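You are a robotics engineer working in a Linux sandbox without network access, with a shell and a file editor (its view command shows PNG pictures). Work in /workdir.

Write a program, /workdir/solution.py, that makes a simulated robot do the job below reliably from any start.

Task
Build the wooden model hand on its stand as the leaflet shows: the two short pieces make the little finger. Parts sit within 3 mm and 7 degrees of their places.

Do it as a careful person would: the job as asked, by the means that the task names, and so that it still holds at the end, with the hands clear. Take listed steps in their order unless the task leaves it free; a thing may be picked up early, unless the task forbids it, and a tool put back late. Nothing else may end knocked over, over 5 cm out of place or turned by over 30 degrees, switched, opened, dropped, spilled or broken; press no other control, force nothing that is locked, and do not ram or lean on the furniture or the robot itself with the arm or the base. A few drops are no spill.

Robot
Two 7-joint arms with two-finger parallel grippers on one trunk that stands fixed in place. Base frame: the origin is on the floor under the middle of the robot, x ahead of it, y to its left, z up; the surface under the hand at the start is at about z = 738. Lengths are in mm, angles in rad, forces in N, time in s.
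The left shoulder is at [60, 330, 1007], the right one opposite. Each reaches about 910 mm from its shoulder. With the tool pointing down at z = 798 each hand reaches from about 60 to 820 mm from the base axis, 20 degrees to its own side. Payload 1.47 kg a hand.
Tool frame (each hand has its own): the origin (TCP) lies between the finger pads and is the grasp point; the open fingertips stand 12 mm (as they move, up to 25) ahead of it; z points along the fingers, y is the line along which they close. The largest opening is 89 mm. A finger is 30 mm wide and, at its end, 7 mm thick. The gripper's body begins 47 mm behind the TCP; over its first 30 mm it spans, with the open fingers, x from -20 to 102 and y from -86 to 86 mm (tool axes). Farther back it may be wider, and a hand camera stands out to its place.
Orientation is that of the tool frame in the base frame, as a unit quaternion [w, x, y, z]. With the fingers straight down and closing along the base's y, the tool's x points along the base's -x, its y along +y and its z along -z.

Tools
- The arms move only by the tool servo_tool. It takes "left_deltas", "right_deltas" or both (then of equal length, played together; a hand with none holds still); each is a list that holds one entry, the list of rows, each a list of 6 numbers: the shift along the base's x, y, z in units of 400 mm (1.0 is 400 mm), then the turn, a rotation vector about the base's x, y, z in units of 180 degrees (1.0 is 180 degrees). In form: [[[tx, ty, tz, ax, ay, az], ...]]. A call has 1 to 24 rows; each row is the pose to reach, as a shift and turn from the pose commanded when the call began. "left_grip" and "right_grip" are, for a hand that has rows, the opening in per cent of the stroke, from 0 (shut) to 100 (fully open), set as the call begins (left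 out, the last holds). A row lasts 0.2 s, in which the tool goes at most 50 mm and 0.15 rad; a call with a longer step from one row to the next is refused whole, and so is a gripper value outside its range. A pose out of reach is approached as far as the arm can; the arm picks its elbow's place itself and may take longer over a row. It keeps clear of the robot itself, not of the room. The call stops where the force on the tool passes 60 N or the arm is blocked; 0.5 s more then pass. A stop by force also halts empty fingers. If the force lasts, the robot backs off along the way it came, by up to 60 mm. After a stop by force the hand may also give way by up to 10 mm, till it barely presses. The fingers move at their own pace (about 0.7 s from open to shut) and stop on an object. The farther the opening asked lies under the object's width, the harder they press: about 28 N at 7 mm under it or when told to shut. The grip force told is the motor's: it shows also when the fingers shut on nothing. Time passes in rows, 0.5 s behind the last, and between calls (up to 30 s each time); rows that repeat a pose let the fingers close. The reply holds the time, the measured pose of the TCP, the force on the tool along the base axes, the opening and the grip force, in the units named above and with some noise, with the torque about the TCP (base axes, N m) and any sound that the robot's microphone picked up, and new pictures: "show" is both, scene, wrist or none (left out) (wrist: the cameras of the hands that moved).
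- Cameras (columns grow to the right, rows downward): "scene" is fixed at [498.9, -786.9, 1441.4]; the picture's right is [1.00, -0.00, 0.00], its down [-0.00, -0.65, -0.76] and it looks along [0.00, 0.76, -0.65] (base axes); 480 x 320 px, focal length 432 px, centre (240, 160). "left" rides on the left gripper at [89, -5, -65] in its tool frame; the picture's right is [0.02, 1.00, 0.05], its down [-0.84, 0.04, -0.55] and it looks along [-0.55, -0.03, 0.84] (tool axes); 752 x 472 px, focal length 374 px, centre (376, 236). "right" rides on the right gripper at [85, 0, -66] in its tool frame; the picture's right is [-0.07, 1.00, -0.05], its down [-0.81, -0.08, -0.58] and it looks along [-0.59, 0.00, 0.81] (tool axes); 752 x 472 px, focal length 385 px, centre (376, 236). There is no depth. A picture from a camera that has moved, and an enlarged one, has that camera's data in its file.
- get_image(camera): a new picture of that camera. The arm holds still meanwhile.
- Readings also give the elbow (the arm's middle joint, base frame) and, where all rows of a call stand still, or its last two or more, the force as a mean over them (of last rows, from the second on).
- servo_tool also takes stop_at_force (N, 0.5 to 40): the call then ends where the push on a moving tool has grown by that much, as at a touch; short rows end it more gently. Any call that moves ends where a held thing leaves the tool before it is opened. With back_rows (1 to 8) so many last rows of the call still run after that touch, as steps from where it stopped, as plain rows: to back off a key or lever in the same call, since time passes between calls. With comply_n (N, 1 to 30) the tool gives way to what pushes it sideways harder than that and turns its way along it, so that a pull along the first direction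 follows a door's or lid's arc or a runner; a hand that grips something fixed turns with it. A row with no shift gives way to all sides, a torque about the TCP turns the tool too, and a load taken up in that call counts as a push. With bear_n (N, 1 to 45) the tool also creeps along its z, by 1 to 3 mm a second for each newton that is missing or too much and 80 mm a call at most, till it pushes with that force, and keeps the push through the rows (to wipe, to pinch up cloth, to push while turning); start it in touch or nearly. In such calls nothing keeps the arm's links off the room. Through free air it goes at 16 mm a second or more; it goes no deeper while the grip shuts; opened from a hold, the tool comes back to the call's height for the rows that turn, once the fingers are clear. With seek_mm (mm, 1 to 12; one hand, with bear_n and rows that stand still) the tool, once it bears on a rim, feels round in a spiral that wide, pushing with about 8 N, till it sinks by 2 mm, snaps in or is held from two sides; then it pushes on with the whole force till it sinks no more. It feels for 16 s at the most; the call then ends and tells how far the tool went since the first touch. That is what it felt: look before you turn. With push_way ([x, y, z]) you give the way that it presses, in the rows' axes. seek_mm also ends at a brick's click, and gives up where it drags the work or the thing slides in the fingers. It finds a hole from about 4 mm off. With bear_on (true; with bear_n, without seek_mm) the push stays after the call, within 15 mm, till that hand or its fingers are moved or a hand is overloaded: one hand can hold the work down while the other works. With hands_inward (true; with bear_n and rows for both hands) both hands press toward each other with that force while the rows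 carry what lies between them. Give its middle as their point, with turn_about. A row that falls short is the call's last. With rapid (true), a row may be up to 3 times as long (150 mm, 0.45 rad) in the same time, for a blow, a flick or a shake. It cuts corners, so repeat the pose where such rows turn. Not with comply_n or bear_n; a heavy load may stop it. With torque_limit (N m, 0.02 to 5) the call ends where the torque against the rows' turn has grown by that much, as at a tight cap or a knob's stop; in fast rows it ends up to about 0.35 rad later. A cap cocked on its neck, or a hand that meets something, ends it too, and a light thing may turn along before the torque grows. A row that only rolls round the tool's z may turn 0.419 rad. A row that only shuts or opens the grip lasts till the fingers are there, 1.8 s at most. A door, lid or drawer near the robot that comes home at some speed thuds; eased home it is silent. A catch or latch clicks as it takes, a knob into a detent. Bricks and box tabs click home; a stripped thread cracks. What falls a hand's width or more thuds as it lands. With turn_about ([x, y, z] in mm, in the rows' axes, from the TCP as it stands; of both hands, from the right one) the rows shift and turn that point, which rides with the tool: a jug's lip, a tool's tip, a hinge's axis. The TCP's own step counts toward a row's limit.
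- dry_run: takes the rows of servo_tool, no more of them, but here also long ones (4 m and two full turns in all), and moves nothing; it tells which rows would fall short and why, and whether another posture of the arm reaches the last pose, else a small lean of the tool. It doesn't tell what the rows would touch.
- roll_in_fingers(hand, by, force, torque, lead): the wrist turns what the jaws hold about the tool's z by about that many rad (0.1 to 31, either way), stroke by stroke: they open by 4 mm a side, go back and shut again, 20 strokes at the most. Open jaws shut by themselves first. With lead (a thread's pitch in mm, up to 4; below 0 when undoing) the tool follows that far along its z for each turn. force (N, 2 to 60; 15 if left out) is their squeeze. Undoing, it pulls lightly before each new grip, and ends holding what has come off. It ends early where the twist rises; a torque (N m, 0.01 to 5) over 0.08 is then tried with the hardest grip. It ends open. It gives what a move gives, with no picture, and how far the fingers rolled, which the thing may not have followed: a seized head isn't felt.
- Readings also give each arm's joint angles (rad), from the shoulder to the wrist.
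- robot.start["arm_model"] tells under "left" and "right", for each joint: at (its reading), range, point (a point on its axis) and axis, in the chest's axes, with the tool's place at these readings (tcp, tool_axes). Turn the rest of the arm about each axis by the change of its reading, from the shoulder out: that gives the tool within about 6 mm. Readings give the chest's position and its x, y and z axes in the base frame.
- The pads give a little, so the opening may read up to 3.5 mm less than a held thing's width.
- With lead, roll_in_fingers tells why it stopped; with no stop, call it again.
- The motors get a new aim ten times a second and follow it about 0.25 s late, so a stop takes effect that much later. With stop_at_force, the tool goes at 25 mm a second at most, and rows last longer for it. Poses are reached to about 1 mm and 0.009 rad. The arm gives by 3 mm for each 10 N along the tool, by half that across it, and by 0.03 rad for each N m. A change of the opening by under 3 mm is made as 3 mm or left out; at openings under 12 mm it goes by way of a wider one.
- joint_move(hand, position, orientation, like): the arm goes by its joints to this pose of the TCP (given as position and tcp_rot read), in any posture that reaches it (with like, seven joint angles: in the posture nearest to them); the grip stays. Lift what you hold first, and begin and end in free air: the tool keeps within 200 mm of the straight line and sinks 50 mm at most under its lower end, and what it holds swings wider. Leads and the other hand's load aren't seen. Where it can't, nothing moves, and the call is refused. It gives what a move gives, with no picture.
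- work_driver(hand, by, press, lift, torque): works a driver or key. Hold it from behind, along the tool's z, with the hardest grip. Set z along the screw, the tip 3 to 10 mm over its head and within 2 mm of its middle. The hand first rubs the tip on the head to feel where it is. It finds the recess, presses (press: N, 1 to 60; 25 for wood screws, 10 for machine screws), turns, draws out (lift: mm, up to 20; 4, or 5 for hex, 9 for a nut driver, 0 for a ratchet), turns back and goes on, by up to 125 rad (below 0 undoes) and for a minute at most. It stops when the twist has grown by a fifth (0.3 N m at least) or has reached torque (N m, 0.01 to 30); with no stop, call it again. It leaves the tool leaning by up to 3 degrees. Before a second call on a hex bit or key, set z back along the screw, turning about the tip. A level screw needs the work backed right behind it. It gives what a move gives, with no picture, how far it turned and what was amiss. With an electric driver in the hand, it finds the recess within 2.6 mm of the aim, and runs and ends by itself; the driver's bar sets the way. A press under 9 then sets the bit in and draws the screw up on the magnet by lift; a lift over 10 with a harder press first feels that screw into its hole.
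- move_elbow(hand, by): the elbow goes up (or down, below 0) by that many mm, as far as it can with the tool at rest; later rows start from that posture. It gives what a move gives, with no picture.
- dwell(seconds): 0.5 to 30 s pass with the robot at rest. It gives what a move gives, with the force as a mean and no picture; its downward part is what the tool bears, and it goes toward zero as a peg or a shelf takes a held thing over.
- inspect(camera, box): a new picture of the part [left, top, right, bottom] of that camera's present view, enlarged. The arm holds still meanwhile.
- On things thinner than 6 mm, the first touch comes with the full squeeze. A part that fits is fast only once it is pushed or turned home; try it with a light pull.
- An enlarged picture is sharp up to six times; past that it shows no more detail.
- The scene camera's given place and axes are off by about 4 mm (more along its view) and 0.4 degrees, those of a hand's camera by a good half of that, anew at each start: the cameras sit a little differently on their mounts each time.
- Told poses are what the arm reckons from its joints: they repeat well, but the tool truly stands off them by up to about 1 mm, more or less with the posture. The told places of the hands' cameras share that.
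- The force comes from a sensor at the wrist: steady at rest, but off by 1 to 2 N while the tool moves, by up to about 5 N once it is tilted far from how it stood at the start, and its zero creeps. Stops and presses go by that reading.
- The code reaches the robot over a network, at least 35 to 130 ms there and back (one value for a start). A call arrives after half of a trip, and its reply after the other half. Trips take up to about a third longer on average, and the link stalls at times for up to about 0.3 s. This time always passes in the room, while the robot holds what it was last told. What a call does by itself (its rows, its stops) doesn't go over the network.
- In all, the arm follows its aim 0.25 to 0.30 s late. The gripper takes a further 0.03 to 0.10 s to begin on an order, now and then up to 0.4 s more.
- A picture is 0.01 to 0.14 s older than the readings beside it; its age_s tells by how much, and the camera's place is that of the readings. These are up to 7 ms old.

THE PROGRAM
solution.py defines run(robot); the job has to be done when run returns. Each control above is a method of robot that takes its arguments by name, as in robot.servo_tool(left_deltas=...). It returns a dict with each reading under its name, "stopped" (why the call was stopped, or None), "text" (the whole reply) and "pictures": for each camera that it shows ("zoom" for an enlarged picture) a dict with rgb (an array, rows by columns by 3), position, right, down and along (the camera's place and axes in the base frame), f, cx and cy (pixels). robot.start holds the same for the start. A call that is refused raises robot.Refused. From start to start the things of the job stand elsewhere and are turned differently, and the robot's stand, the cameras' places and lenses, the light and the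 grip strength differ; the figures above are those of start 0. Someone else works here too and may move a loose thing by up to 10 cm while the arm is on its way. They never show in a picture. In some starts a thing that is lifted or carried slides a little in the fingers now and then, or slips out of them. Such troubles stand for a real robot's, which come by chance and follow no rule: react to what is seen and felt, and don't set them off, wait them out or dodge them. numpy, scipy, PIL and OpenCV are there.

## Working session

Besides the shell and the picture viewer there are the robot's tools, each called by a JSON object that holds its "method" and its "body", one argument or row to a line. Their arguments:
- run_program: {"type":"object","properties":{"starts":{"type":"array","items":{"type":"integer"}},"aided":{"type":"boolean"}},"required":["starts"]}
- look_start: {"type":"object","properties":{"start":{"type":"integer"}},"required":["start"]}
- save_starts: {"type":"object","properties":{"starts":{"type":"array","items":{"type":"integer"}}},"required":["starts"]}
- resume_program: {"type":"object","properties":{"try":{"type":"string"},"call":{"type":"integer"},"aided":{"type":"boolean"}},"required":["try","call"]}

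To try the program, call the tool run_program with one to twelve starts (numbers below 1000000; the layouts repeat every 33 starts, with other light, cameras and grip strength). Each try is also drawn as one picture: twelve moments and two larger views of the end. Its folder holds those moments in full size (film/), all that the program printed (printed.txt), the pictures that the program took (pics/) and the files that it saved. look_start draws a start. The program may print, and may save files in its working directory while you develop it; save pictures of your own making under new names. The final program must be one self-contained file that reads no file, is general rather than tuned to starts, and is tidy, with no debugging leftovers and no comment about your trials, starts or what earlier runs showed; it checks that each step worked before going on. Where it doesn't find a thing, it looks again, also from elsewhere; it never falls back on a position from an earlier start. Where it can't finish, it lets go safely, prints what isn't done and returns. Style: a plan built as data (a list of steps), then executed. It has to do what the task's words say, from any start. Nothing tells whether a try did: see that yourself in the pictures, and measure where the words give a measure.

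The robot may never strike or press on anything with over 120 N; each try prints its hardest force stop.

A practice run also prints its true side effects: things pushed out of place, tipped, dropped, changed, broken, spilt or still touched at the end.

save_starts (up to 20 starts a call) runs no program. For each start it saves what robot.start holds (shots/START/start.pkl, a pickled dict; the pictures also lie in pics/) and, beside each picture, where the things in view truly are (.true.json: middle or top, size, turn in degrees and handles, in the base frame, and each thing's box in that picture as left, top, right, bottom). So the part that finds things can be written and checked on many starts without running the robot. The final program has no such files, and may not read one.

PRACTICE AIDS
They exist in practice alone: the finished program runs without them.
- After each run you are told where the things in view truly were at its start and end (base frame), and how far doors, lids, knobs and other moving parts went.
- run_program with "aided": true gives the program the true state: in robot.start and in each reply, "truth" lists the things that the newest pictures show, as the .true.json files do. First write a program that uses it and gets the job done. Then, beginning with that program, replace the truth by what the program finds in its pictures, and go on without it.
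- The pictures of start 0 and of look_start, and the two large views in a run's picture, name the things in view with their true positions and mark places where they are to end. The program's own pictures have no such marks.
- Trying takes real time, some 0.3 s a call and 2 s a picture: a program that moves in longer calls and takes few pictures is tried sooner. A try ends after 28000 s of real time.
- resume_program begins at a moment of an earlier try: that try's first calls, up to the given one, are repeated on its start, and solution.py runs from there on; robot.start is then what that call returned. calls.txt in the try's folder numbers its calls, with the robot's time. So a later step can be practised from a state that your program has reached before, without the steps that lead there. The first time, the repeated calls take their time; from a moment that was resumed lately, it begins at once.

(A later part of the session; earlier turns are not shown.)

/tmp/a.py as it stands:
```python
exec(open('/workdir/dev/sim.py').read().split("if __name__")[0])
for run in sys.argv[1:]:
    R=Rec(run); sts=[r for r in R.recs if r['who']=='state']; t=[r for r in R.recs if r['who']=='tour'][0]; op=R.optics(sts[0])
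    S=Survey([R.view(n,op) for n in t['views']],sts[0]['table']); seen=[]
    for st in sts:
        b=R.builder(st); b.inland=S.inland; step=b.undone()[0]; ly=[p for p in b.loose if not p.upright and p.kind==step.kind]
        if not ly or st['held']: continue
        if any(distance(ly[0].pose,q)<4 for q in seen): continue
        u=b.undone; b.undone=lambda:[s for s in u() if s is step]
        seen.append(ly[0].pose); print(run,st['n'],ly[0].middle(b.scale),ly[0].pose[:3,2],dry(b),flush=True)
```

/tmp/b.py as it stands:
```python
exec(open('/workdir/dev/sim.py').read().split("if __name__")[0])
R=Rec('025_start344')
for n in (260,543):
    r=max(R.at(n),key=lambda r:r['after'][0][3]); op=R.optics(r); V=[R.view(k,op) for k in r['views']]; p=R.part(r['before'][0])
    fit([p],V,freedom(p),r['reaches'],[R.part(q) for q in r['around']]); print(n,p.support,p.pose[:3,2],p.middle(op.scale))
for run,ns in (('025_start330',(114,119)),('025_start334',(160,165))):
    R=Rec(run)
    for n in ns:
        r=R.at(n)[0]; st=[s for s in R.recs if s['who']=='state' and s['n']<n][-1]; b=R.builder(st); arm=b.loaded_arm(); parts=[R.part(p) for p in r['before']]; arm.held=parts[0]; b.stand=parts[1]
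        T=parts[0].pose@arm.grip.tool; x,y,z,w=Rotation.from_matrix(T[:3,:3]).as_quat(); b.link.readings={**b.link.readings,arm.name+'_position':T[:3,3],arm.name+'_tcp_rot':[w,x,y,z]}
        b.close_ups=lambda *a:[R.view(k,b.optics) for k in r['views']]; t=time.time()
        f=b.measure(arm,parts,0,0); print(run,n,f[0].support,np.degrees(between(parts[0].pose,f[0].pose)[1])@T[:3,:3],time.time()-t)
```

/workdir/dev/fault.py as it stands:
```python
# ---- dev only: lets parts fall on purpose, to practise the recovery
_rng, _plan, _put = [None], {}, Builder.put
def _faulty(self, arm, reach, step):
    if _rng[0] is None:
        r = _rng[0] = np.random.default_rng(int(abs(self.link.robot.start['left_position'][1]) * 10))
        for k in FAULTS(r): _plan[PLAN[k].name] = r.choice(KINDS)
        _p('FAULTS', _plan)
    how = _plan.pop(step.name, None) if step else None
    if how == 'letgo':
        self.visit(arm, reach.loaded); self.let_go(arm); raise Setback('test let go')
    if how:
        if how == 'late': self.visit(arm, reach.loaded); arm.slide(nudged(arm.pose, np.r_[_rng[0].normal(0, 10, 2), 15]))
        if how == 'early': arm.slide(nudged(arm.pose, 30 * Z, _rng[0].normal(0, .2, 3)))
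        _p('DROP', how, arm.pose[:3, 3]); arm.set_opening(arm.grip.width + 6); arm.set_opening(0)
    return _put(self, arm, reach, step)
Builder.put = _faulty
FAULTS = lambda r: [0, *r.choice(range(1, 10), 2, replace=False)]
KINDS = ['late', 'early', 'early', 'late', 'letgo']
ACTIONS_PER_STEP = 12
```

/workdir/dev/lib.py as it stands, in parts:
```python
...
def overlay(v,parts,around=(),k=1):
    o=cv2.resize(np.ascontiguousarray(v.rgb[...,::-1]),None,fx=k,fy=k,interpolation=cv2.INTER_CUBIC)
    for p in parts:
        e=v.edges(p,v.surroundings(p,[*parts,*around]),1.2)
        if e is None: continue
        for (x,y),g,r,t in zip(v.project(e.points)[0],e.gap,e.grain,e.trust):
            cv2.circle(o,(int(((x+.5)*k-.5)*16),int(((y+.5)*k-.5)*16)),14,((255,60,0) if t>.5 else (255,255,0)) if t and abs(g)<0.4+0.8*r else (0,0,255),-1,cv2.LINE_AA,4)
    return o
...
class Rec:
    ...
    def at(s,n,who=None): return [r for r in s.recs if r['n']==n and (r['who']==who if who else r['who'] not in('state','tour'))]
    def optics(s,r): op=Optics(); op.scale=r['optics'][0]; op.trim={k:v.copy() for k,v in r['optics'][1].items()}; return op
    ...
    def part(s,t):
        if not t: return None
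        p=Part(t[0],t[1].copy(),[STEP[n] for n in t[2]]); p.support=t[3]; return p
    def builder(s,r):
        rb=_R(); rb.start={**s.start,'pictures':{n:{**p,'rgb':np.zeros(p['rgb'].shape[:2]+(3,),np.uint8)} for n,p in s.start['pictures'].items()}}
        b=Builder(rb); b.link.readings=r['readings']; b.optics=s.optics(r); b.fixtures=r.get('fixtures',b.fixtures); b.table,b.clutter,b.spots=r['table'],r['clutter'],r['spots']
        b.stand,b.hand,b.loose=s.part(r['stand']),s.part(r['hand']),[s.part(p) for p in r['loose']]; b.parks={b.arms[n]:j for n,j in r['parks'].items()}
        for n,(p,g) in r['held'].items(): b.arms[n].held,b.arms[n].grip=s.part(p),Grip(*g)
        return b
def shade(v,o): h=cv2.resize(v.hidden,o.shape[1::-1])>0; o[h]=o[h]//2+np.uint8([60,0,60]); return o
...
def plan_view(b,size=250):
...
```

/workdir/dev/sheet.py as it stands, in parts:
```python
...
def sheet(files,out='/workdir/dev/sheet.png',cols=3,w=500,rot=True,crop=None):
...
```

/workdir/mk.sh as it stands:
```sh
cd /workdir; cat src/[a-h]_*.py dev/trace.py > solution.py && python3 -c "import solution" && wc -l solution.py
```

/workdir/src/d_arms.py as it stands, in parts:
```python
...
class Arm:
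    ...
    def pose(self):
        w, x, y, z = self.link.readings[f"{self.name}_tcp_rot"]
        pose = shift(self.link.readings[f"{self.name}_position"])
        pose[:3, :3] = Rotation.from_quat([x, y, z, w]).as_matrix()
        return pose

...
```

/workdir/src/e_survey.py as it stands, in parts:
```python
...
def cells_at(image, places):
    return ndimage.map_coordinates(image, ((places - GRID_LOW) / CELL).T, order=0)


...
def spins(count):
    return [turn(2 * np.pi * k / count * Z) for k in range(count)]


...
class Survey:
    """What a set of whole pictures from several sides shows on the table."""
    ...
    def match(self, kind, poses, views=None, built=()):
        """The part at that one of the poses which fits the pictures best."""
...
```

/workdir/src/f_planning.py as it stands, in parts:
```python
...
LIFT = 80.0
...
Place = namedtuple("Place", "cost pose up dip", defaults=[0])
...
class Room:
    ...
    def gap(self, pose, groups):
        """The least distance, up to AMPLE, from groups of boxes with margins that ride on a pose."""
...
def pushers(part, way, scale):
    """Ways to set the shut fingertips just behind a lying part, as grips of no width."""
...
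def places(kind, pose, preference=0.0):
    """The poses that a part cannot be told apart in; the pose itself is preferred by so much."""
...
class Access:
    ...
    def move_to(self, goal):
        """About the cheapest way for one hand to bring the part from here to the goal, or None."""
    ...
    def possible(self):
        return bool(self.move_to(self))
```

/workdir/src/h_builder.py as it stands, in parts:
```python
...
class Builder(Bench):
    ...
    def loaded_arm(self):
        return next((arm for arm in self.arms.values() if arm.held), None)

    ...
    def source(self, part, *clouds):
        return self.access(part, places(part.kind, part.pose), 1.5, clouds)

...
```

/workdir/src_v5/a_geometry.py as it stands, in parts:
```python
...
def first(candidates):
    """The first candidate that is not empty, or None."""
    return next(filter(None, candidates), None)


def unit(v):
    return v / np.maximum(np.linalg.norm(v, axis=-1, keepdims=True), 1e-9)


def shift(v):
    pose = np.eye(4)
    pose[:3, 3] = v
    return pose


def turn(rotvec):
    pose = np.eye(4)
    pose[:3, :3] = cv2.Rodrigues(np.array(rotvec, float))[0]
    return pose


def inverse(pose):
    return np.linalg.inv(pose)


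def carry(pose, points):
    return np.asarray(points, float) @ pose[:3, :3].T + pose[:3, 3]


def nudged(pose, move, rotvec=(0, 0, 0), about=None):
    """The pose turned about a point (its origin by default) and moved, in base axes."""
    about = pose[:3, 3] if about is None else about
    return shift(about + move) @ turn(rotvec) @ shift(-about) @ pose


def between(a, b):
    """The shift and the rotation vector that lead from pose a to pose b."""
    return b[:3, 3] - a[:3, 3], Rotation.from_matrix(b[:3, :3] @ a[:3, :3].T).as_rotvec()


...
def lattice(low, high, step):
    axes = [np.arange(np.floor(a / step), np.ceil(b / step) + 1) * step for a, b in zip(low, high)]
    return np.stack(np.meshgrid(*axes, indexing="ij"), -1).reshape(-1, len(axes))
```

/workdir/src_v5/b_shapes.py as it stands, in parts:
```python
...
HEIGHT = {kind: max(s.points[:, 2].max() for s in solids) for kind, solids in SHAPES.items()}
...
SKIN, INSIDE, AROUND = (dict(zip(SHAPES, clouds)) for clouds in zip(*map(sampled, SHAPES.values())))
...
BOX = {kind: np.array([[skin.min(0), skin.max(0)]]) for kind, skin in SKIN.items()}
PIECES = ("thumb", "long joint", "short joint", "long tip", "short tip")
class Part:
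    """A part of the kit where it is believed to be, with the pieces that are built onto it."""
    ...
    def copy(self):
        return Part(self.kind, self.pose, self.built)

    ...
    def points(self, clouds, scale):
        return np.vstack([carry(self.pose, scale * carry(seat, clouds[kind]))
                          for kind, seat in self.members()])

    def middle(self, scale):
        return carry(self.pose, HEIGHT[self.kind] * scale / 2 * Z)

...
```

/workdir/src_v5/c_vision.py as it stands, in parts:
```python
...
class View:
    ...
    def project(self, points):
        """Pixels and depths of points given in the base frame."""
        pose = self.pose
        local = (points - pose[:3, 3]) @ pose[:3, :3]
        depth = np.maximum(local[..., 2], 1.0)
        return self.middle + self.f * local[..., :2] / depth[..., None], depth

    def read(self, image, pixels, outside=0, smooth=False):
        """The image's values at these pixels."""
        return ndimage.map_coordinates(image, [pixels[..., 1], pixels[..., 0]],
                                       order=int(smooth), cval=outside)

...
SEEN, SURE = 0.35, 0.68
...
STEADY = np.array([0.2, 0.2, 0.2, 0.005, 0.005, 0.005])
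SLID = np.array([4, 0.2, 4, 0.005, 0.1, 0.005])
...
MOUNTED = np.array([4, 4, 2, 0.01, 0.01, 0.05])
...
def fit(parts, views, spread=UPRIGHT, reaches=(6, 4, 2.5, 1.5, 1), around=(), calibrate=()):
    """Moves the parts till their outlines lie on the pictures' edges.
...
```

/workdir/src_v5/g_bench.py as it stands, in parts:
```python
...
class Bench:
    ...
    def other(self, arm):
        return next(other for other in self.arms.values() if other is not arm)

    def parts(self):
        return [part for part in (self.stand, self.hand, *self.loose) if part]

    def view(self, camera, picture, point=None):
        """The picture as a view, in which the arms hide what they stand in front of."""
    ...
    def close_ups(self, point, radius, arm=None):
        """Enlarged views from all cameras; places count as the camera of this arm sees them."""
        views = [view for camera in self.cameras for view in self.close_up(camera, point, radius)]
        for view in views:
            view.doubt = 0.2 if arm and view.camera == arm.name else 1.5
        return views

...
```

```bash
cd /workdir && cat > /tmp/c.py <<'E'
exec(open('/workdir/dev/sim.py').read().split("if __name__")[0])
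ims=[]
for run,n in (('025_start330',119),('025_start334',165)):
    R=Rec(run)
    r=R.at(n)[0]; st=[s for s in R.recs if s['who']=='state' and s['n']<n][-1]; b=R.builder(st); arm=b.loaded_arm(); parts=[R.part(p) for p in r['before']]
    T=parts[0].pose@arm.grip.tool; V=[R.view(k,b.optics) for k in r['views']]
    skin = carry(inverse(T), parts[0].points(SKIN, b.scale)); pinched = skin[np.argsort(np.linalg.norm(skin - 12 * Z, axis=1))[:30]].mean(0)
    peg=carry(parts[0].pose,b.scale*np.array([-11,0,90.])); print(pinched,carry(inverse(T),peg)); out=[]
    for s in np.linspace(-1.2,1.2,13):
      for roll in (0,.3,-.3):
        p=parts[0].copy(); p.pose=nudged(nudged(p.pose,0*Z,roll*p.pose[:3,2],peg),0*Z,s*T[:3,1],peg); fit([p],V,[4,4,4,.1,.1,.1],(10,7,5,3.5,2.5,1.5,1,1),parts[1:]); out.append((p.support,s,roll,p))
    out.sort(key=lambda o:-o[0])
    for o in out[:5]: print(np.array(o[:3]),np.degrees(between(parts[0].pose,o[3].pose)[1])@T[:3,:3],(carry(o[3].pose,b.scale*np.array([-11,0,90.]))-peg)@T[:3,:3])
    fit([out[0][3]],V,[4,4,4,.1,.1,.1]); ims+=[shade(v,overlay(v,[out[0][3]])) for v in V]
sheet(ims,cols=3,w=480,rot=False)
E
python3 /tmp/c.py
```

```text
[-11.49  -0.19  21.91] [-11.02  -0.15  22.76]
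[0.8 0.6 0. ] [-8.51 31.71  6.06] [1.22 0.22 2.5 ]
[ 0.53  0.6  -0.3 ] [-8.53 33.33  6.77] [-2.98 -0.15  3.19]
[0.39 0.4  0.  ] [-1.22 32.51  4.87] [-2.75  3.9  -0.83]
[ 0.37  0.4  -0.3 ] [-15.03  31.72   9.69] [-0.77  1.9  -1.91]
[ 0.28 -1.2   0.3 ] [  8.07 -74.63   6.66] [-3.82  0.04  3.7 ]
[-13.15  -0.27  22.16] [-12.83  -0.13  22.74]
[0.77 0.6  0.3 ] [14.68 33.37 -7.99] [-0.41 -0.33  0.11]
[0.26 0.4  0.3 ] [15.52 19.22 -9.56] [ 4.2  -2.    1.51]
[0.25 0.8  0.3 ] [14.1  43.15 -6.77] [-0.81 -0.6  -2.44]
[0.24 0.4  0.  ] [ 4.08 25.86 -1.27] [-1.09  0.21 -0.53]
[ 0.22  0.6  -0.3 ] [-14.31  34.97   8.77] [-2.17  1.18  0.99]
```

View /workdir/dev/sheet.png

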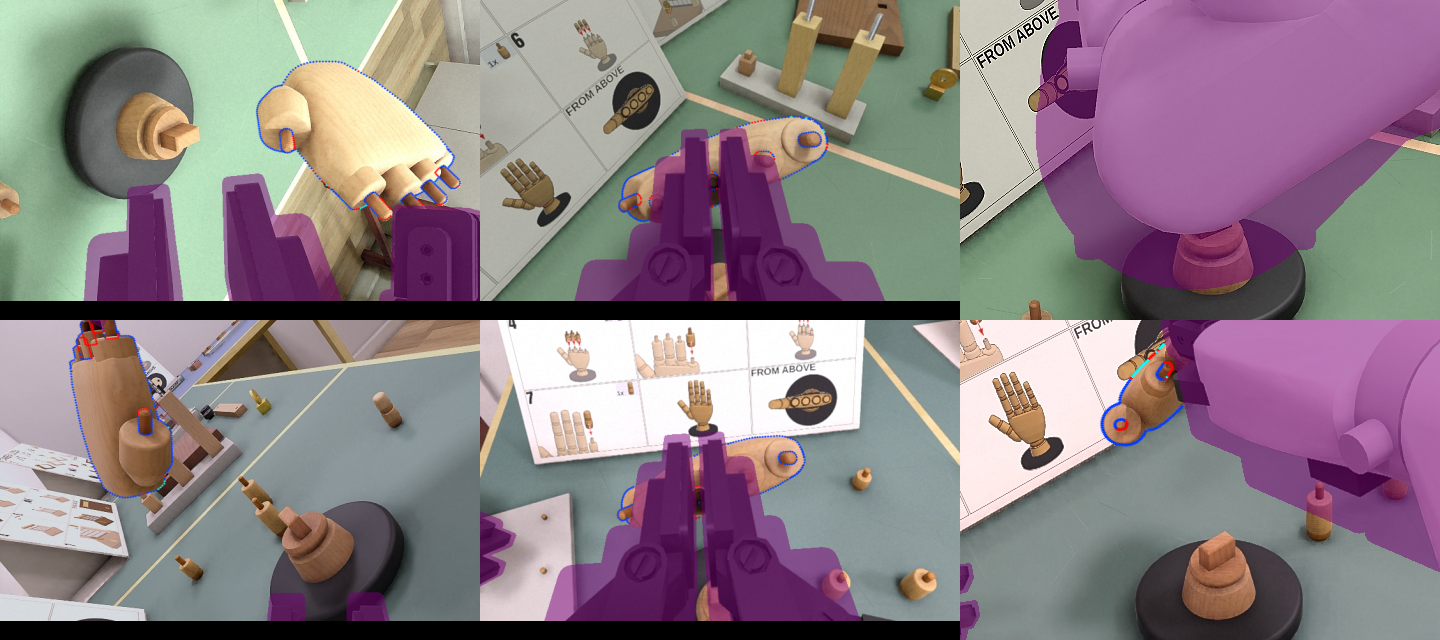

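```bash
cd /workdir && python3 - <<'E'
import sys; sys.path.insert(0,'/workdir/dev'); from ed import sub
sub('c',("    def paint(self",'''    def wood_shown(self, points):
        """For each point: 1 if the picture shows wood at its place, -1 if something else, 0 if it is hidden."""
        pixels = self.project(points)[0]
        wooden = (self.read(self.warmth, pixels) > 0.04) | (self.read(self.light, pixels) > 240)
        return np.where(wooden, 1, -1) * (self.read(self.hidden, pixels, 1) == 0)

    def paint(self'''))
sub('g',(("        shares = []\n","            return False\n        part = part.copy()"),'''        shown = (view.wood_shown(part.points(INSIDE, self.scale)) for view in views)
        if max((votes[votes != 0].mean() for votes in shown if np.mean(votes != 0) > 0.6), default=1) > -0.2:
'''))
sub('h',(("    def measure(","        better ="),'''    def swings(self, arm, views):
        """The likeliest poses of a held part that has swung and rolled about the place where it is pinched."""
        held = arm.held
        skin = held.points(SKIN, self.scale)
        pinched = skin[np.argsort(np.linalg.norm(skin - carry(arm.pose, 12 * Z), axis=1))[:30]].mean(0)
        poses = [shift(pinched) @ turn(swing * arm.pose[:3, 1]) @ turn(roll * held.pose[:3, 2]) @ shift(-pinched) @ held.pose
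                 for swing, roll in lattice([-1.3, -0.7], [1.3, 0.7], 0.1)]
        inside, around = (np.array([Part(held.kind, pose).points(probes, self.scale) for pose in poses])
                          for probes in (INSIDE, AROUND))
        likeness = sum(view.wood_shown(inside).mean(1) - view.wood_shown(around).mean(1) for view in views)
        return [poses[index] for index in np.argsort(likeness)[-10:]]

    def measure(self, arm, parts, point, radius):
        """Copies of the held part and its base, fitted to close-ups; the part may have slid or swung."""
        views = self.close_ups(point, radius, arm)
        around = [part for part in self.parts() if part not in parts]

        def fitted(spread, pose):
            tries = [part.copy() for part in parts]
            tries[0].pose = pose
            fit(tries, views, [spread, MOUNTED][:len(parts)], (7, 5, 3.5, 2.5, 1.5, 1, 1), around)
            return tries

        steady = fitted(STEADY, arm.held.pose)
        if steady[0].support > SURE + 0.08:
            return steady
        poses = [nudged(arm.held.pose, -drop * Z, swing * arm.pose[:3, 1], carry(arm.pose, 12 * Z))
                 for drop in (0, 8, 16) for swing in (0, 0.3, -0.3)]
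        if steady[0].support < SEEN:
            poses += self.swings(arm, views)
        spread = SLID if arm.held.kind in PIECES else SWUNG
        slid = max((fitted(spread, pose) for pose in poses), key=lambda tries: tries[0].evidence)
'''),
(("            in_the_way = [other for other","        move = first(source.move_to(rest) for source in map"),
"""            in_the_way = [other for other in self.loose for part in parts if 0 < np.linalg.norm(
                other.middle(self.scale) - part.middle(self.scale)) < 50 + 0.7 * HEIGHT[part.kind]]
"""))
sub('c',("RELEASED =","SWUNG = np.array([4, 4, 4, 0.05, 0.1, 0.05])\nRELEASED ="))
E
(python3 /tmp/b.py) > /tmp/s0.txt 2>&1 & timeout 560 python3 /tmp/a.py 025_start331; wait; cat /tmp/s0.txt
cat > /tmp/d.py <<'E'
exec(open('/workdir/dev/sim.py').read().split("if __name__")[0])
R=Rec('025_start340'); sts=[r for r in R.recs if r['who']=='state']; b=R.builder(sts[-1])
f=sorted(glob.glob(R.dir+'/film/*'))[-1]; cv2.imwrite('/workdir/dev/sheet.png',np.hstack([plan_view(b),cv2.resize(cv2.imread(f),(600,400))]))
E
python3 /tmp/d.py; cat dev/t9.py
```

```text
025_start331 153 [632.22  25.69 751.6 ] [ 0.36  0.93 -0.11] ok   32s j13 r40/0.4>REST r20/0.2>REST l75p_/8.4>REST r20/0.4
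260 0.8770860410343764 [-0.92 -0.24 -0.3 ] [424.94  24.93 757.58]
543 0.8978590354012383 [-0.92 -0.23 -0.31] [424.86  24.79 757.78]
025_start330 114 0.771635645636973 [-8.08 32.32  6.03] 6.218609571456909
025_start330 119 0.8079929301902556 [-8.53 31.7   6.06] 6.305578708648682
025_start334 160 0.8857033843636973 [14.82 33.66 -7.9 ] 5.316178798675537
025_start334 165 0.7734773572209976 [14.69 33.4  -7.95] 5.8005969524383545
exec(open('/workdir/dev/sim.py').read().split("if __name__")[0])
for run in sys.argv[1:]:
    R=Rec(run); b=R.builder([r for r in R.recs if r['who']=='state'][2])
    p=[p for p in b.loose if p.kind=='palm'][0]; p.pose=pickle.load(open(f'/tmp/palm{run}.pkl','rb'))
    u=b.undone; b.undone=lambda:[s for s in u() if s.kind=='palm']
    print(run,carry(p.pose,[-11,0,90]),p.pose[:3,2],dry(b,True),flush=True)
```

View /workdir/dev/sheet.png

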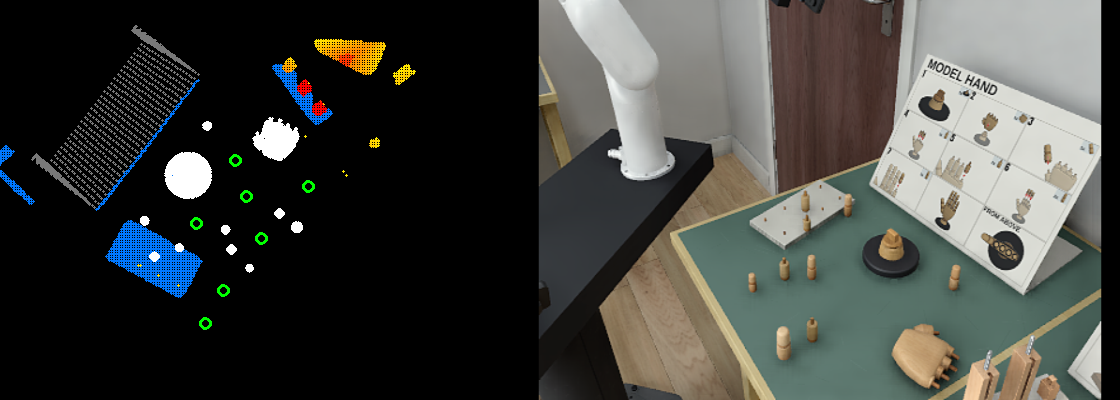

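```bash
cd /workdir && cat > /tmp/d.py <<'E'
exec(open('/workdir/dev/sim.py').read().split("if __name__")[0])
R=Rec('025_start340'); sts=[r for r in R.recs if r['who']=='state']; b=self=R.builder(sts[-1])
t=[r for r in R.recs if r['who']=='tour'][0]; op=R.optics(sts[0]); b.inland=Survey([R.view(n,op) for n in t['views']],sts[0]['table']).inland
part=b.loose[0]
room, box = self.room(self.arms["left"], part), [(self.scale * BOX[part.kind], 0)]
middle = part.middle(self.scale)
ways = [length * spin[:3, 0] for length in (60, 100, 140, 180) for spin in spins(16)]
ways.sort(key=lambda way: min((np.linalg.norm(middle + way - spot) for spot in self.spots), default=0))
for way in ways[:22]:
    ends = (nudged(part.pose, way - 15 * unit(way), yaw * Z, middle) for yaw in (0, np.pi / 2))
    path = (nudged(part.pose, share * way + 3 * Z) for share in np.linspace(0.1, 1, 12))
    access = self.access(part, [Place(0, part.pose, way / LIFT)], 2.0, grips=pushers(part, unit(way), self.scale))
    print(way[:2].round(),cells_at(self.inland, (middle + way)[None, :2]),round(min(room.gap(pose, box) for pose in path),1),[self.access(part, places(part.kind, end), 1.5).possible() for end in ends],access.possible())
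E
python3 /tmp/d.py
```

```text
[-38.  92.] [ True] -5.5 [False, False] True
[-129.  -54.] [ True] -5.5 [True, True] False
[-54. 129.] [ True] -5.5 [True, False] True
[-129.   54.] [ True] -5.5 [True, True] True
[-166.   69.] [ True] -5.5 [True, True] False
[-99. -99.] [ True] -5.5 [True, True] True
[-92. -38.] [ True] -5.5 [True, True] True
[-71.  71.] [ True] -5.5 [True, True] True
[-71. -71.] [ True] -5.5 [False, True] True
[-99.  99.] [ True] -5.5 [True, True] True
[  0. 100.] [ True] -5.5 [False, False] False
[-127.  127.] [ True] -5.5 [True, False] True
[-166.  -69.] [ True] -5.5 [True, True] False
[-23.  55.] [ True] -5.5 [False, False] True
[-127. -127.] [ True] -5.5 [True, True] True
[-92.  38.] [ True] -5.5 [True, True] True
[  0. 140.] [ True] -5.5 [False, False] False
[-42.  42.] [ True] -5.5 [False, False] True
[-69. 166.] [ True] -5.5 [True, False] True
[ 0. 60.] [ True] -5.5 [False, False] False
[-180.    0.] [ True] -5.5 [True, True] False
[-100.    0.] [ True] -5.5 [True, True] True
```

```bash
cd /workdir && python3 - <<'E'
import sys; sys.path.insert(0,'/workdir/dev'); from ed import sub
sub('h',("""        middle = part.middle(self.scale)
        ways =""","""        room.table = -np.inf
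        middle, least = part.middle(self.scale), min(room.gap(shift(3 * Z) @ part.pose, box), 0) - 3
        ways ="""),("room.gap(pose, box) > -3 for","room.gap(pose, box) > least for"))
sub('f',("lattice([-15, -6, -15], [15, 6, 0], 3)","lattice([-15, -6, -36], [15, 6, 0], 3)"),("tips[:, 2].min() + 11]","tips[:, 2].min() + 0.6 * np.ptp(skin[:, 2])]"))
E
python3 /tmp/a.py 025_start340; sh mk.sh && cat dev/fault.py >> solution.py; echo "KINDS = ['late', 'early', 'early']; FAULTS = lambda r: [0, r.choice(range(1, 10))]; ACTIONS_PER_STEP = 24" >> solution.py
```

```text
025_start340 134 [766.73 -49.27 759.22] [ 0.95 -0.31 -0.11] ok   45s j15 PUSHr[-129.   54.] l0/0.1>REST r0/0.1>REST PUSHl[  -0. -140.] r90p_/12.3
2182 solution.py
```

{"method": "run_program", "body": {
  "starts": [330,331,340,344]
}}

```text
start 330: the program ran to its end; ended at 784 s after 513 calls; force stops 0; side effects: none; picture: runs/026_start330/film.png
truly, at the start (base frame, mm): wrist stand middle [641.0, -176.0, 768.0], turned 92.0 degrees; wooden palm middle [744.0, -340.0, 785.0], turned 40.0 degrees; long finger joint middle [393.0, -69.0, 761.0], turned -94.0 degrees; long fingertip middle [478.0, -163.0, 762.0], turned -6.0 degrees; long finger joint middle [473.0, 99.0, 761.0], turned 154.0 degrees; long fingertip middle [585.0, 161.0, 762.0], turned 152.0 degrees; long finger joint middle [534.0, -43.0, 761.0], turned 42.0 degrees; long fingertip middle [590.0, 58.0, 774.0], turned -19.0 degrees; short finger joint middle [466.0, -107.0, 755.0], turned 127.0 degrees; short fingertip middle [431.0, 66.0, 755.0], turned -150.0 degrees; thick thumb middle [643.0, -42.0, 765.0], turned 81.0 degrees; peg board middle [525.0, 33.0, 747.0], turned -55.0 degrees
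truly, at the end (base frame, mm): wrist stand middle [641.0, -176.0, 768.0], turned 92.0 degrees; wooden palm middle [641.0, -168.0, 831.0], turned -89.0 degrees; long finger joint middle [640.0, -143.0, 885.0], turned -76.0 degrees; long fingertip middle [641.0, -143.0, 921.0], turned 174.0 degrees; long finger joint middle [641.0, -165.0, 890.0], turned 20.0 degrees; long fingertip middle [641.0, -187.0, 922.0], turned -162.0 degrees; long finger joint middle [641.0, -187.0, 886.0], turned -76.0 degrees; long fingertip middle [641.0, -165.0, 926.0], turned -137.0 degrees; short finger joint middle [642.0, -208.0, 874.0], turned -8.0 degrees; short fingertip middle [642.0, -208.0, 897.0], turned 77.0 degrees; thick thumb middle [640.0, -108.0, 842.0], turned -8.0 degrees; door lever middle [693.0, 612.0, 1018.0], turned to -0.0 degrees (shut 0.0, open 40.0); grooved post middle [781.0, -466.0, 820.0], turned -48.0 degrees; peep sight middle [702.0, -547.0, 759.0], turned 22.0 degrees
truly, parts that move: door lever turns from 0 (shut) to 40 (open) degrees: -0 at the start, -0 to -0 on the way, -0 at the end

start 331: the program ran to its end; ended at 1092 s after 699 calls; force stops 0; side effects: none; picture: runs/026_start331/film.png
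truly, at the start (base frame, mm): wrist stand middle [583.0, -74.0, 769.0], turned 137.0 degrees; wooden palm middle [808.0, -209.0, 786.0], turned -64.0 degrees; long finger joint middle [641.0, -185.0, 761.0], turned -13.0 degrees; long fingertip middle [612.0, 256.0, 762.0], turned -70.0 degrees; long finger joint middle [446.0, -55.0, 761.0], turned 114.0 degrees; long fingertip middle [647.0, 87.0, 762.0], turned 178.0 degrees; long finger joint middle [455.0, 181.0, 761.0], turned 26.0 degrees; long fingertip middle [738.0, -139.0, 762.0], turned -29.0 degrees; short finger joint middle [526.0, -2.0, 754.0], turned 14.0 degrees; short fingertip middle [487.0, 204.0, 755.0], turned -9.0 degrees; thick thumb middle [739.0, 9.0, 765.0], turned -178.0 degrees; peg board middle [527.0, 101.0, 746.0], turned -54.0 degrees
truly, at the end (base frame, mm): wrist stand middle [583.0, -74.0, 769.0], turned 137.0 degrees; wooden palm middle [589.0, -79.0, 835.0], turned 137.0 degrees; long finger joint middle [574.0, -66.0, 894.0], turned 94.0 degrees; long fingertip middle [592.0, -82.0, 936.0], turned -98.0 degrees; long finger joint middle [609.0, -98.0, 893.0], turned 174.0 degrees; long fingertip middle [609.0, -98.0, 931.0], turned -120.0 degrees; long finger joint middle [592.0, -82.0, 898.0], turned 119.0 degrees; long fingertip middle [574.0, -66.0, 932.0], turned 60.0 degrees; short finger joint middle [558.0, -50.0, 881.0], turned 107.0 degrees; short fingertip middle [558.0, -50.0, 906.0], turned -108.0 degrees; thick thumb middle [635.0, -123.0, 847.0], turned -61.0 degrees; door lever middle [697.0, 703.0, 1016.0], turned to -0.0 degrees (shut 0.0, open 40.0)
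truly, parts that move: door lever turns from 0 (shut) to 40 (open) degrees: -0 at the start, -0 to -0 on the way, -0 at the end

start 340: the program ran to its end; ended at 2938 s after 1541 calls; force stops 0; side effects: mh tip0 on the floor; mh low2 on the floor; mh tip3 on the floor; picture: runs/026_start340/film.png
truly, at the start (base frame, mm): wrist stand middle [620.0, 113.0, 775.0], turned -38.0 degrees; wooden palm middle [686.0, 24.0, 791.0], turned -139.0 degrees; long finger joint middle [589.0, -50.0, 768.0], turned -7.0 degrees; long fingertip middle [549.0, 79.0, 768.0], turned 16.0 degrees; long finger joint middle [484.0, 249.0, 779.0], turned -156.0 degrees; long fingertip middle [570.0, 273.0, 768.0], turned -105.0 degrees; long finger joint middle [502.0, 65.0, 768.0], turned 76.0 degrees; long fingertip middle [798.0, 123.0, 768.0], turned -126.0 degrees; short finger joint middle [506.0, 189.0, 773.0], turned 18.0 degrees; short fingertip middle [458.0, 21.0, 762.0], turned 54.0 degrees; thick thumb middle [556.0, -92.0, 772.0], turned 78.0 degrees; peg board middle [480.0, 249.0, 754.0], turned -28.0 degrees
truly, at the end (base frame, mm): wrist stand middle [620.0, 113.0, 775.0], turned -38.0 degrees; wooden palm middle [615.0, 118.0, 836.0], turned -39.0 degrees; long finger joint middle [596.0, 133.0, 888.0], turned -15.0 degrees; long finger joint middle [612.0, 120.0, 893.0], turned -178.0 degrees; long fingertip middle [570.0, 273.0, 768.0], turned -105.0 degrees; long fingertip middle [798.0, 123.0, 768.0], turned -126.0 degrees; short finger joint middle [506.0, 189.0, 773.0], turned 18.0 degrees; thick thumb middle [569.0, 154.0, 847.0], turned 42.0 degrees; light switch rocker middle [810.0, 544.0, 1197.0], turned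 to 7.0 degrees (shut -7.0, open 7.0); peg board middle [480.0, 249.0, 754.0], turned -28.0 degrees; door lever middle [531.0, 849.0, 1025.0], turned to -0.0 degrees (shut 0.0, open 40.0)
truly, parts that move: door lever turns from 0 (shut) to 40 (open) degrees: -0 at the start, -0 to -0 on the way, -0 at the end; light switch rocker turns from -7 (shut) to 7 (open) degrees: 7 at the start, 7 to 7 on the way, 7 at the end

start 344: the program ran to its end; ended at 1219 s after 529 calls; force stops 0; side effects: none; picture: runs/026_start344/film.png
truly, at the start (base frame, mm): wrist stand middle [602.0, -104.0, 778.0], turned -65.0 degrees; wooden palm middle [531.0, -272.0, 795.0], turned 2.0 degrees; long finger joint middle [392.0, 8.0, 770.0], turned -159.0 degrees; long fingertip middle [450.0, -155.0, 771.0], turned -20.0 degrees; long finger joint middle [703.0, -178.0, 770.0], turned 9.0 degrees; long fingertip middle [436.0, 41.0, 771.0], turned -13.0 degrees; long finger joint middle [343.0, -5.0, 770.0], turned 68.0 degrees; long fingertip middle [500.0, -102.0, 771.0], turned -18.0 degrees; short finger joint middle [699.0, -254.0, 763.0], turned 117.0 degrees; short fingertip middle [642.0, -364.0, 764.0], turned 22.0 degrees; thick thumb middle [553.0, -29.0, 787.0], turned -162.0 degrees; peg board middle [527.0, 7.0, 755.0], turned -56.0 degrees
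truly, at the end (base frame, mm): wrist stand middle [602.0, -104.0, 778.0], turned -65.0 degrees; wooden palm middle [547.0, -295.0, 760.0], turned 103.0 degrees; long finger joint middle [392.0, 8.0, 770.0], turned -159.0 degrees; long fingertip middle [450.0, -155.0, 771.0], turned -20.0 degrees; long finger joint middle [703.0, -178.0, 770.0], turned 9.0 degrees; long fingertip middle [436.0, 41.0, 771.0], turned -13.0 degrees; long finger joint middle [343.0, -5.0, 770.0], turned 68.0 degrees; long fingertip middle [500.0, -102.0, 771.0], turned -18.0 degrees; short finger joint middle [699.0, -254.0, 763.0], turned 117.0 degrees; short fingertip middle [696.0, -384.0, 752.0], turned -174.0 degrees; thick thumb middle [553.0, -29.0, 787.0], turned -162.0 degrees; door lever middle [717.0, 604.0, 1025.0], turned to -0.0 degrees (shut 0.0, open 40.0); grooved post middle [727.0, -427.0, 827.0], turned -95.0 degrees
truly, parts that move: door turns from 0 (shut) to 100 (open) degrees: 0 at the start, 0 to 0 on the way, 0 at the end; door lever turns from 0 (shut) to 40 (open) degrees: -0 at the start, -0 to -0 on the way, -0 at the end
```

```bash
cd /workdir && cat > dev/story.sh <<'E'
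# story.sh RUN_START [FROM] [N] : terse log without the routine lines
grep -v "^     [lst][oh].* up 1.0\|^     stand\|calibrate\|near \|watch\|SURVEY\|^$\|above\|home\|identify\|sits\|slid\|REFUSED\|  pick\| PUT" /workdir/runs/$1/printed.txt | awk -v f=${2:-0} '{if (match($0,/^\[[0-9]+/)) n=substr($0,2,RLENGTH-1)+0; if (n>=f) print}' | sed -E 's/ t[0-9]+ c[0-9]+\]/]/; s/(sight [lrs]+ [a-z ]+ [0-9.]+).*/\1/; s/ stopped in row.*hand\)//; s/the force on the tool changed.*/F/; s/tcp\[[^]]*\]//; s/ +/ /g' | cut -c1-120 | head -${3:-40}
E
sh dev/story.sh 026_start330 0 16; echo; sh dev/story.sh 026_start331 100 22; echo; sh dev/story.sh 026_start344 0 45; echo; sh dev/story.sh 026_start340 0 60
```

```text
 palm [ 750. -335. 785.] up 1.0 yaw 40 m1.28 s0.87 
[57] CHOOSE palm right [ 750. -335. 738.] cost 0.1+0.1+0.6 z[ 0.34 -0. -0.94] to [ 641. -179. 845.]
[69] FAULTS {'palm': np.str_('late'), 'thumb': np.str_('late')}
[71] DROP late [ 631.1 -182.2 939.6]
palm: the palm is no longer in the fingers
palm: the palm is not in sight
 palm [ 523. -197. 753.] up -0.1 yaw 114 m1.16 s0.82 
 long tip [ 449. -123. 747.] up -0.0 yaw -144 m1.41 s0.93 
[126] CHOOSE palm right [ 566. -178. 759.] cost 7.8+0.5+0.9 z[ 0. 1. -0.] to [ 625. -165. 885.]
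[137] STOP servo_tool 2.5: F
[142] sight lrs palm 0.71
[146] sight ls palm 0.81
[151] sight lrs palm 0.78
[158] NOTE 0.6 mm 0.3 deg
[158] CHOOSE thumb left [644. -42. 739.] cost 0.1+0.0+0.0 z[ 0.34 -0. -0.94] to [634. -91. 866.]
[174] DROP late [622.9 -43.2 946. ]

[106] DROP early [ 794.8 -212.5 958.2]
[107] SOUND heard: thud
palm: the palm is no longer in the fingers
 palm [769. -13. 752.] up -0.1 yaw 100 m1.12 s0.76 
 thumb [733. 167. 748.] up -0.0 yaw 35 m1.34 s0.91 
[144] CHOOSE palm right [818. -5. 757.] cost 7.3+0.2+1.6 z[ 0. 0.97 -0.26] to [562. -79. 896.]
[157] STOP servo_tool None: the held thing left the tool; the commanded pose is now the measured one
palm: the palm is no longer in the fingers
 palm [772. -16. 753.] up -0.1 yaw 98 m1.11 s0.78 
 thumb [733. 167. 748.] up -0.0 yaw 35 m1.56 s0.88 
[187] CHOOSE palm right [822. -8. 758.] cost 7.3+0.2+1.6 z[ 0. 0.97 -0.26] to [562. -79. 896.]
[198] STOP servo_tool 2.5: F
palm: the fingers did not close on the palm
 palm [774. -15. 752.] up -0.1 yaw 98 m1.12 s0.77 
 thumb [733. 167. 748.] up -0.0 yaw 35 m1.60 s0.91 
[231] CHOOSE palm right [824. -8. 757.] cost 7.6+1.5+1.3 z[ 0. 1. -0.] to [564. -78. 891.]
[247] sight lrs palm 0.11
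[251] sight ls palm 0.79
[256] sight lrs palm 0.81
[258] STOP servo_tool 3: F
[260] CHOOSE palm right [ 480. -132. 735.] cost 0.1+0.1+0.7 z[-0.34 -0. -0.94] to [581. -72. 849.]
[277] sight lrs palm 0.74

 palm [ 540. -272. 796.] up 1.0 yaw 2 m1.33 s0.88 
[54] CHOOSE palm right [ 540. -272. 746.] cost 0.1+0.0+0.6 z[-0.34 -0. -0.94] to [ 601. -101. 858.]
[66] FAULTS {'palm': np.str_('early'), "middle finger's joint": np.str_('early')}
[67] DROP early [ 542.5 -271. 920. ]
palm: the palm is no longer in the fingers
 palm [ 638. -403. 762.] up -0.1 yaw 87 m1.06 s0.70 
 short tip [ 697. -384. 754.] up -0.0 yaw -179 m1.28 s0.87
[100] CHOOSE palm right [ 588. -400. 766.] cost 0.9+0.4+0.4 z[ 0.59 -0.54 0.59] to [ 678. -462. 777.]
palm: the palm had to be pushed into the open
 palm [ 538. -314. 761.] up -0.1 yaw 92 m1.14 s0.77 
 short tip [ 697. -385. 753.] up -0.0 yaw -179 m1.58 s0.91 
[139] CHOOSE palm right [ 488. -316. 766.] cost 7.2+1.0+0.2 z[-0. -0.97 -0.26] to [ 593. -121. 905.]
[150] STOP servo_tool 2.5: F
[152] STOP servo_tool None: the held thing left the tool; the commanded pose is now the measured one
palm: the palm is no longer in the fingers
 palm [ 532. -314. 761.] up -0.1 yaw 95 m1.15 s0.77 
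 short tip [ 696. -385. 754.] up -0.1 yaw -180 m1.59 s0.90 
[181] CHOOSE palm right [ 482. -318. 767.] cost 7.2+0.8+0.2 z[-0. -0.97 -0.26] to [ 593. -121. 905.]
[192] STOP servo_tool 2.5: F
[194] STOP servo_tool None: the held thing left the tool; the commanded pose is now the measured one
palm: the palm is no longer in the fingers
 palm [ 528. -314. 762.] up -0.1 yaw 96 m1.12 s0.74 
 short tip [ 696. -384. 754.] up -0.0 yaw -179 m1.58 s0.90 
[225] CHOOSE palm right [ 478. -319. 767.] cost 7.2+0.7+0.2 z[-0. -0.97 -0.26] to [ 593. -121. 905.]
[236] STOP servo_tool 2.5: F
[238] STOP servo_tool None: the held thing left the tool; the commanded pose is now the measured one
palm: the palm is no longer in the fingers
 palm [ 525. -312. 762.] up -0.1 yaw 94 m1.09 s0.73 
 short tip [ 697. -384. 754.] up -0.0 yaw -179 m1.60 s0.92 
[268] CHOOSE palm right [ 475. -315. 767.] cost 7.2+0.5+0.2 z[-0. -0.97 -0.26] to [ 593. -121. 905.]
[279] STOP servo_tool 2.5: F
[281] STOP servo_tool None: the held thing left the tool; the commanded pose is now the measured one
palm: the palm is no longer in the fingers
 palm [ 524. -313. 762.] up -0.1 yaw 97 m1.10 s0.73 
 short tip [ 696. -384. 754.] up -0.0 yaw -180 m1.59 s0.91 
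[312] CHOOSE palm right [ 475. -319. 767.] cost 7.2+0.7+0.2 z[-0. -0.97 -0.26] to [ 593. -121. 905.]
[323] STOP servo_tool 2.5: F
[325] STOP servo_tool None: the held thing left the tool; the commanded pose is now the measured one
palm: the palm is no longer in the fingers
 palm [ 535. -311. 761.] up -0.1 yaw 103 m1.15 s0.76 
 short tip [ 696. -385. 754.] up -0.1 yaw -180 m1.58 s0.90 
[356] CHOOSE palm right [ 487. -323. 766.] cost 7.2+0.8+0.2 z[-0. -0.97 -0.26] to [ 593. -121. 905.]
[367] STOP servo_tool 2.5: F
[369] STOP servo_tool None: the held thing left the tool; the commanded pose is now the measured one
palm: the palm is no longer in the fingers

 palm [680. 19. 792.] up 1.0 yaw -139 m1.31 s0.86 
[54] CHOOSE palm left [680. 19. 745.] cost 0.2+0.5+0.2 z[-0.64 0. -0.77] to [614. 119. 850.]
[67] FAULTS {'palm': np.str_('late'), "ring finger's tip": np.str_('early')}
[69] DROP late [589.3 122.2 944.9]
[70] SOUND heard: thud, thud, thud, thud
[71] SOUND heard: thud, thud, thud
palm: the palm is no longer in the fingers
 palm [443. 41. 760.] up -0.1 yaw 81 m1.25 s0.86 
[154] CHOOSE palm left [488. 34. 765.] cost 7.6+0.4+1.4 z[ 0. 0.97 -0.26] to [602. 104. 894.]
[165] STOP servo_tool 2.5: F
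palm: the fingers did not close on the palm
 palm [444. 40. 760.] up -0.1 yaw 83 m1.20 s0.84 
[240] CHOOSE palm right [490. 35. 765.] cost 7.6+1.0+0.9 z[ 0. 0.97 -0.26] to [601. 106. 894.]
[251] STOP servo_tool 2.5: F
[252] STOP servo_tool None: the held thing left the tool; the commanded pose is now the measured one
palm: the fingers did not close on the palm
 palm [447. 40. 761.] up -0.1 yaw 78 m1.20 s0.85 
[326] CHOOSE palm right [492. 31. 766.] cost 7.9+0.5+1.2 z[ 0. 1. -0.] to [603. 107. 889.]
[337] STOP servo_tool 2.5: F
[342] sight lrs palm 0.18
[344] STOP servo_tool 4: F
palm: no place for the palm is in reach in this grip
 palm [614. 11. 760.] up -0.1 yaw 78 m1.15 s0.77 
[417] CHOOSE palm left [659. 0. 764.] cost 7.6+0.3+1.4 z[ 0. 0.97 -0.26] to [601. 107. 894.]
[428] STOP servo_tool 2.5: F
[429] STOP servo_tool None: the held thing left the tool; the commanded pose is now the measured one
palm: the fingers did not close on the palm
 palm [616. 11. 760.] up -0.1 yaw 77 m1.17 s0.80 
[507] CHOOSE palm right [661. 1. 764.] cost 7.9+0.4+1.2 z[ 0. 1. -0.] to [603. 108. 888.]
[518] STOP servo_tool 2.5: F
[523] sight lrs palm 0.10
[527] sight ls palm 0.87
[532] sight lrs palm 0.87
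[536] sight lrs palm 0.87
[543] NOTE 0.7 mm 0.2 deg
[543] CHOOSE thumb left [555. -92. 746.] cost 0.1+0.0+0.3 z[ 0.34 -0. -0.94] to [556. 168. 869.]
[563] sight lrs thumb 0.88
[568] sight lrs thumb 0.91
[570] STOP servo_tool 7: F
[575] NOTE 0.6 mm 3.4 deg
[575] CHOOSE index finger's joint left [588. -51. 745.] cost 0.1+0.0+0.1 z[ 0.34 -0. -0.94] to [592. 136. 905.]
[592] sight lrs long joint 0.76
[597] sight lrs long joint 0.80
[604] NOTE 1.0 mm 1.1 deg
[604] CHOOSE middle finger's joint left [484. 249. 757.] cost 0.0+0.2+0.4 z[ 0. -0. -1.] to [615. 117. 910.]
[621] sight lrs long joint 0.85
[626] sight lrs long joint 0.86
[633] NOTE 0.5 mm 0.2 deg
ring finger's joint: no long joint is in sight
 palm [621. 114. 835.] up 1.0 yaw -38 m1.12 s0.79 
ring finger's joint: no long joint is in sight
 palm [622. 115. 834.] up 1.0 yaw -38 m1.09 s0.78 
ring finger's joint: no long joint is in sight
 palm [622. 115. 834.] up 1.0 yaw -38 m1.15 s0.81 
ring finger's joint: no long joint is in sight
 palm [622. 115. 834.] up 1.0 yaw -38 m1.10 s0.78 
ring finger's joint: no long joint is in sight
 palm [622. 115. 834.] up 1.0 yaw -38 m1.13 s0.80 
ring finger's joint: no long joint is in sight
 palm [622. 115. 834.] up 1.0 yaw -38 m1.12 s0.78 
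```

```bash
cd /workdir && grep -n "def pinches" -A22 src/f_planning.py && grep -n "    def pick" -A46 src/h_builder.py
```

```text
140:def pinches(width, low, high):
141-    """Grips on an upright stem that touch it between two heights."""
142-    tip = finger_reach(width)
143-    pad = lattice([-15, 0, -38], [15, 0, 0], 1) + tip * Z
144-    usual = itertools.product(np.radians([-20, 0, 20, 40, 60, 75, 90]), (9, 11.5, 15, 18.5, 22))
145-    awkward = itertools.product(np.radians([-110, -90, -75, -60, -40, 110, 120]), (9,))
146-    for pitch, overhang in (*usual, *awkward):
147-        tool = turn(-pitch * Y) @ turn(np.pi * X)
148-        across, _, heights = carry(tool, pad).T
149-        contact = across.max() - overhang if pitch > -0.5 else across.min() + overhang
150-        line = np.abs(across - contact) < 0.6
151-        tool = shift([-contact, 0, low - heights[line].min()]) @ tool
152-        length = min(np.ptp(heights[line]), high - low)
153-        x, _, z = carry(inverse(tool), (low + length / 2) * Z)
154-        inset = min(15 - abs(x), tip - z + 4)
155-        if length > 5:
156-            weakness = (max(0, 20 - length) / 9) ** 2 + (max(0, 13 - inset) / 7) ** 2
157-            yield Grip(0.5 * pitch ** 2 + weakness, tool, width)
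158-
159-
160-def end_grips(length):
161-    """Grips that take a lying piece by its ends."""
162-    for tilt, offset, spin in itertools.product((0, 0.4, -0.4, 0.8, -0.8), (0, 11, -11), spins(2)):
197:    def pick(self, move):
198-        """Takes the part and lifts it, unless it turns out to lie elsewhere than planned."""
199-        _, part, arm, grip, take, _ = move
200-        part.pose = take.place.pose
201-        arm.set_opening(grip.width + SPARE)
202-        self.visit(arm, take.empty)
203-        self.check_unmoved()
204-        self.identify(arm, part)
205-        if far_apart(part.pose, take.place.pose):
206-            return
207-        hover, tool = arm.pose, nudged(part.pose @ grip.tool, take.place.dip * Z)
208-        try:
209-            arm.slide(tool @ shift((10 - BACK_OFF) * Z))
210-            if arm.slide(tool, 5, force=8):
211-                raise Setback(f"the hand met something on its way to the {part.kind}")
212-            views = self.close_up(arm.name, *part.sphere(self.scale))
213-            seen = part.copy()
214-            fit([seen], views, freedom(part), around=[other for other in self.parts() if other is not part])
215-            if seen.missing:
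216-                raise Setback(f"the {part.kind} is not between the fingers")
217-            aside = carry(inverse(arm.pose), (seen if seen.support > SEEN else part).middle(self.scale))[1]
218-            if abs(aside) > 0.7 and part.kind in PIECES:
219-                arm.slide(arm.pose @ shift(np.clip(aside, -4, 4) * Y))
220-            if take.place.dip:
221-                arm.slide(nudged(arm.pose, -take.place.dip * Z), 0.6, force=2.5)
222-            arm.set_opening(0)
223-            if not -4.5 < arm.opening - grip.width < 2:
224-                arm.set_opening(grip.width + SPARE)
225-                raise Setback(f"the fingers did not close on the {part.kind}")
226-        except Setback:
227-            arm.shunned.append(take.there)
228-            arm.slide(hover)
229-            raise
230-        self.loose.remove(part)
231-        arm.hold(seen if seen.support > SURE else part, grip.width)
232-        arm.servo([(height * take.place.up, np.zeros(3)) for height in (2, 5, 9, 14, 22, 35, 50, 65, LIFT)])
233-        if part.kind == "palm" and not part.upright:
234-            arm.hold(self.measure(arm, [arm.held], *arm.held.sphere(self.scale))[0], grip.width)
235-
236-    def push(self, move):
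237-        """Pushes the part into the open; where it ends up has to be seen."""
238-        arm, tool = move.arm, move.take.tool
239-        arm.set_opening(0)
240-        self.visit(arm, move.take.empty)
241-        self.check_unmoved()
242-        hover = arm.pose
243-        if not arm.slide(tool, 5, force=6):
```

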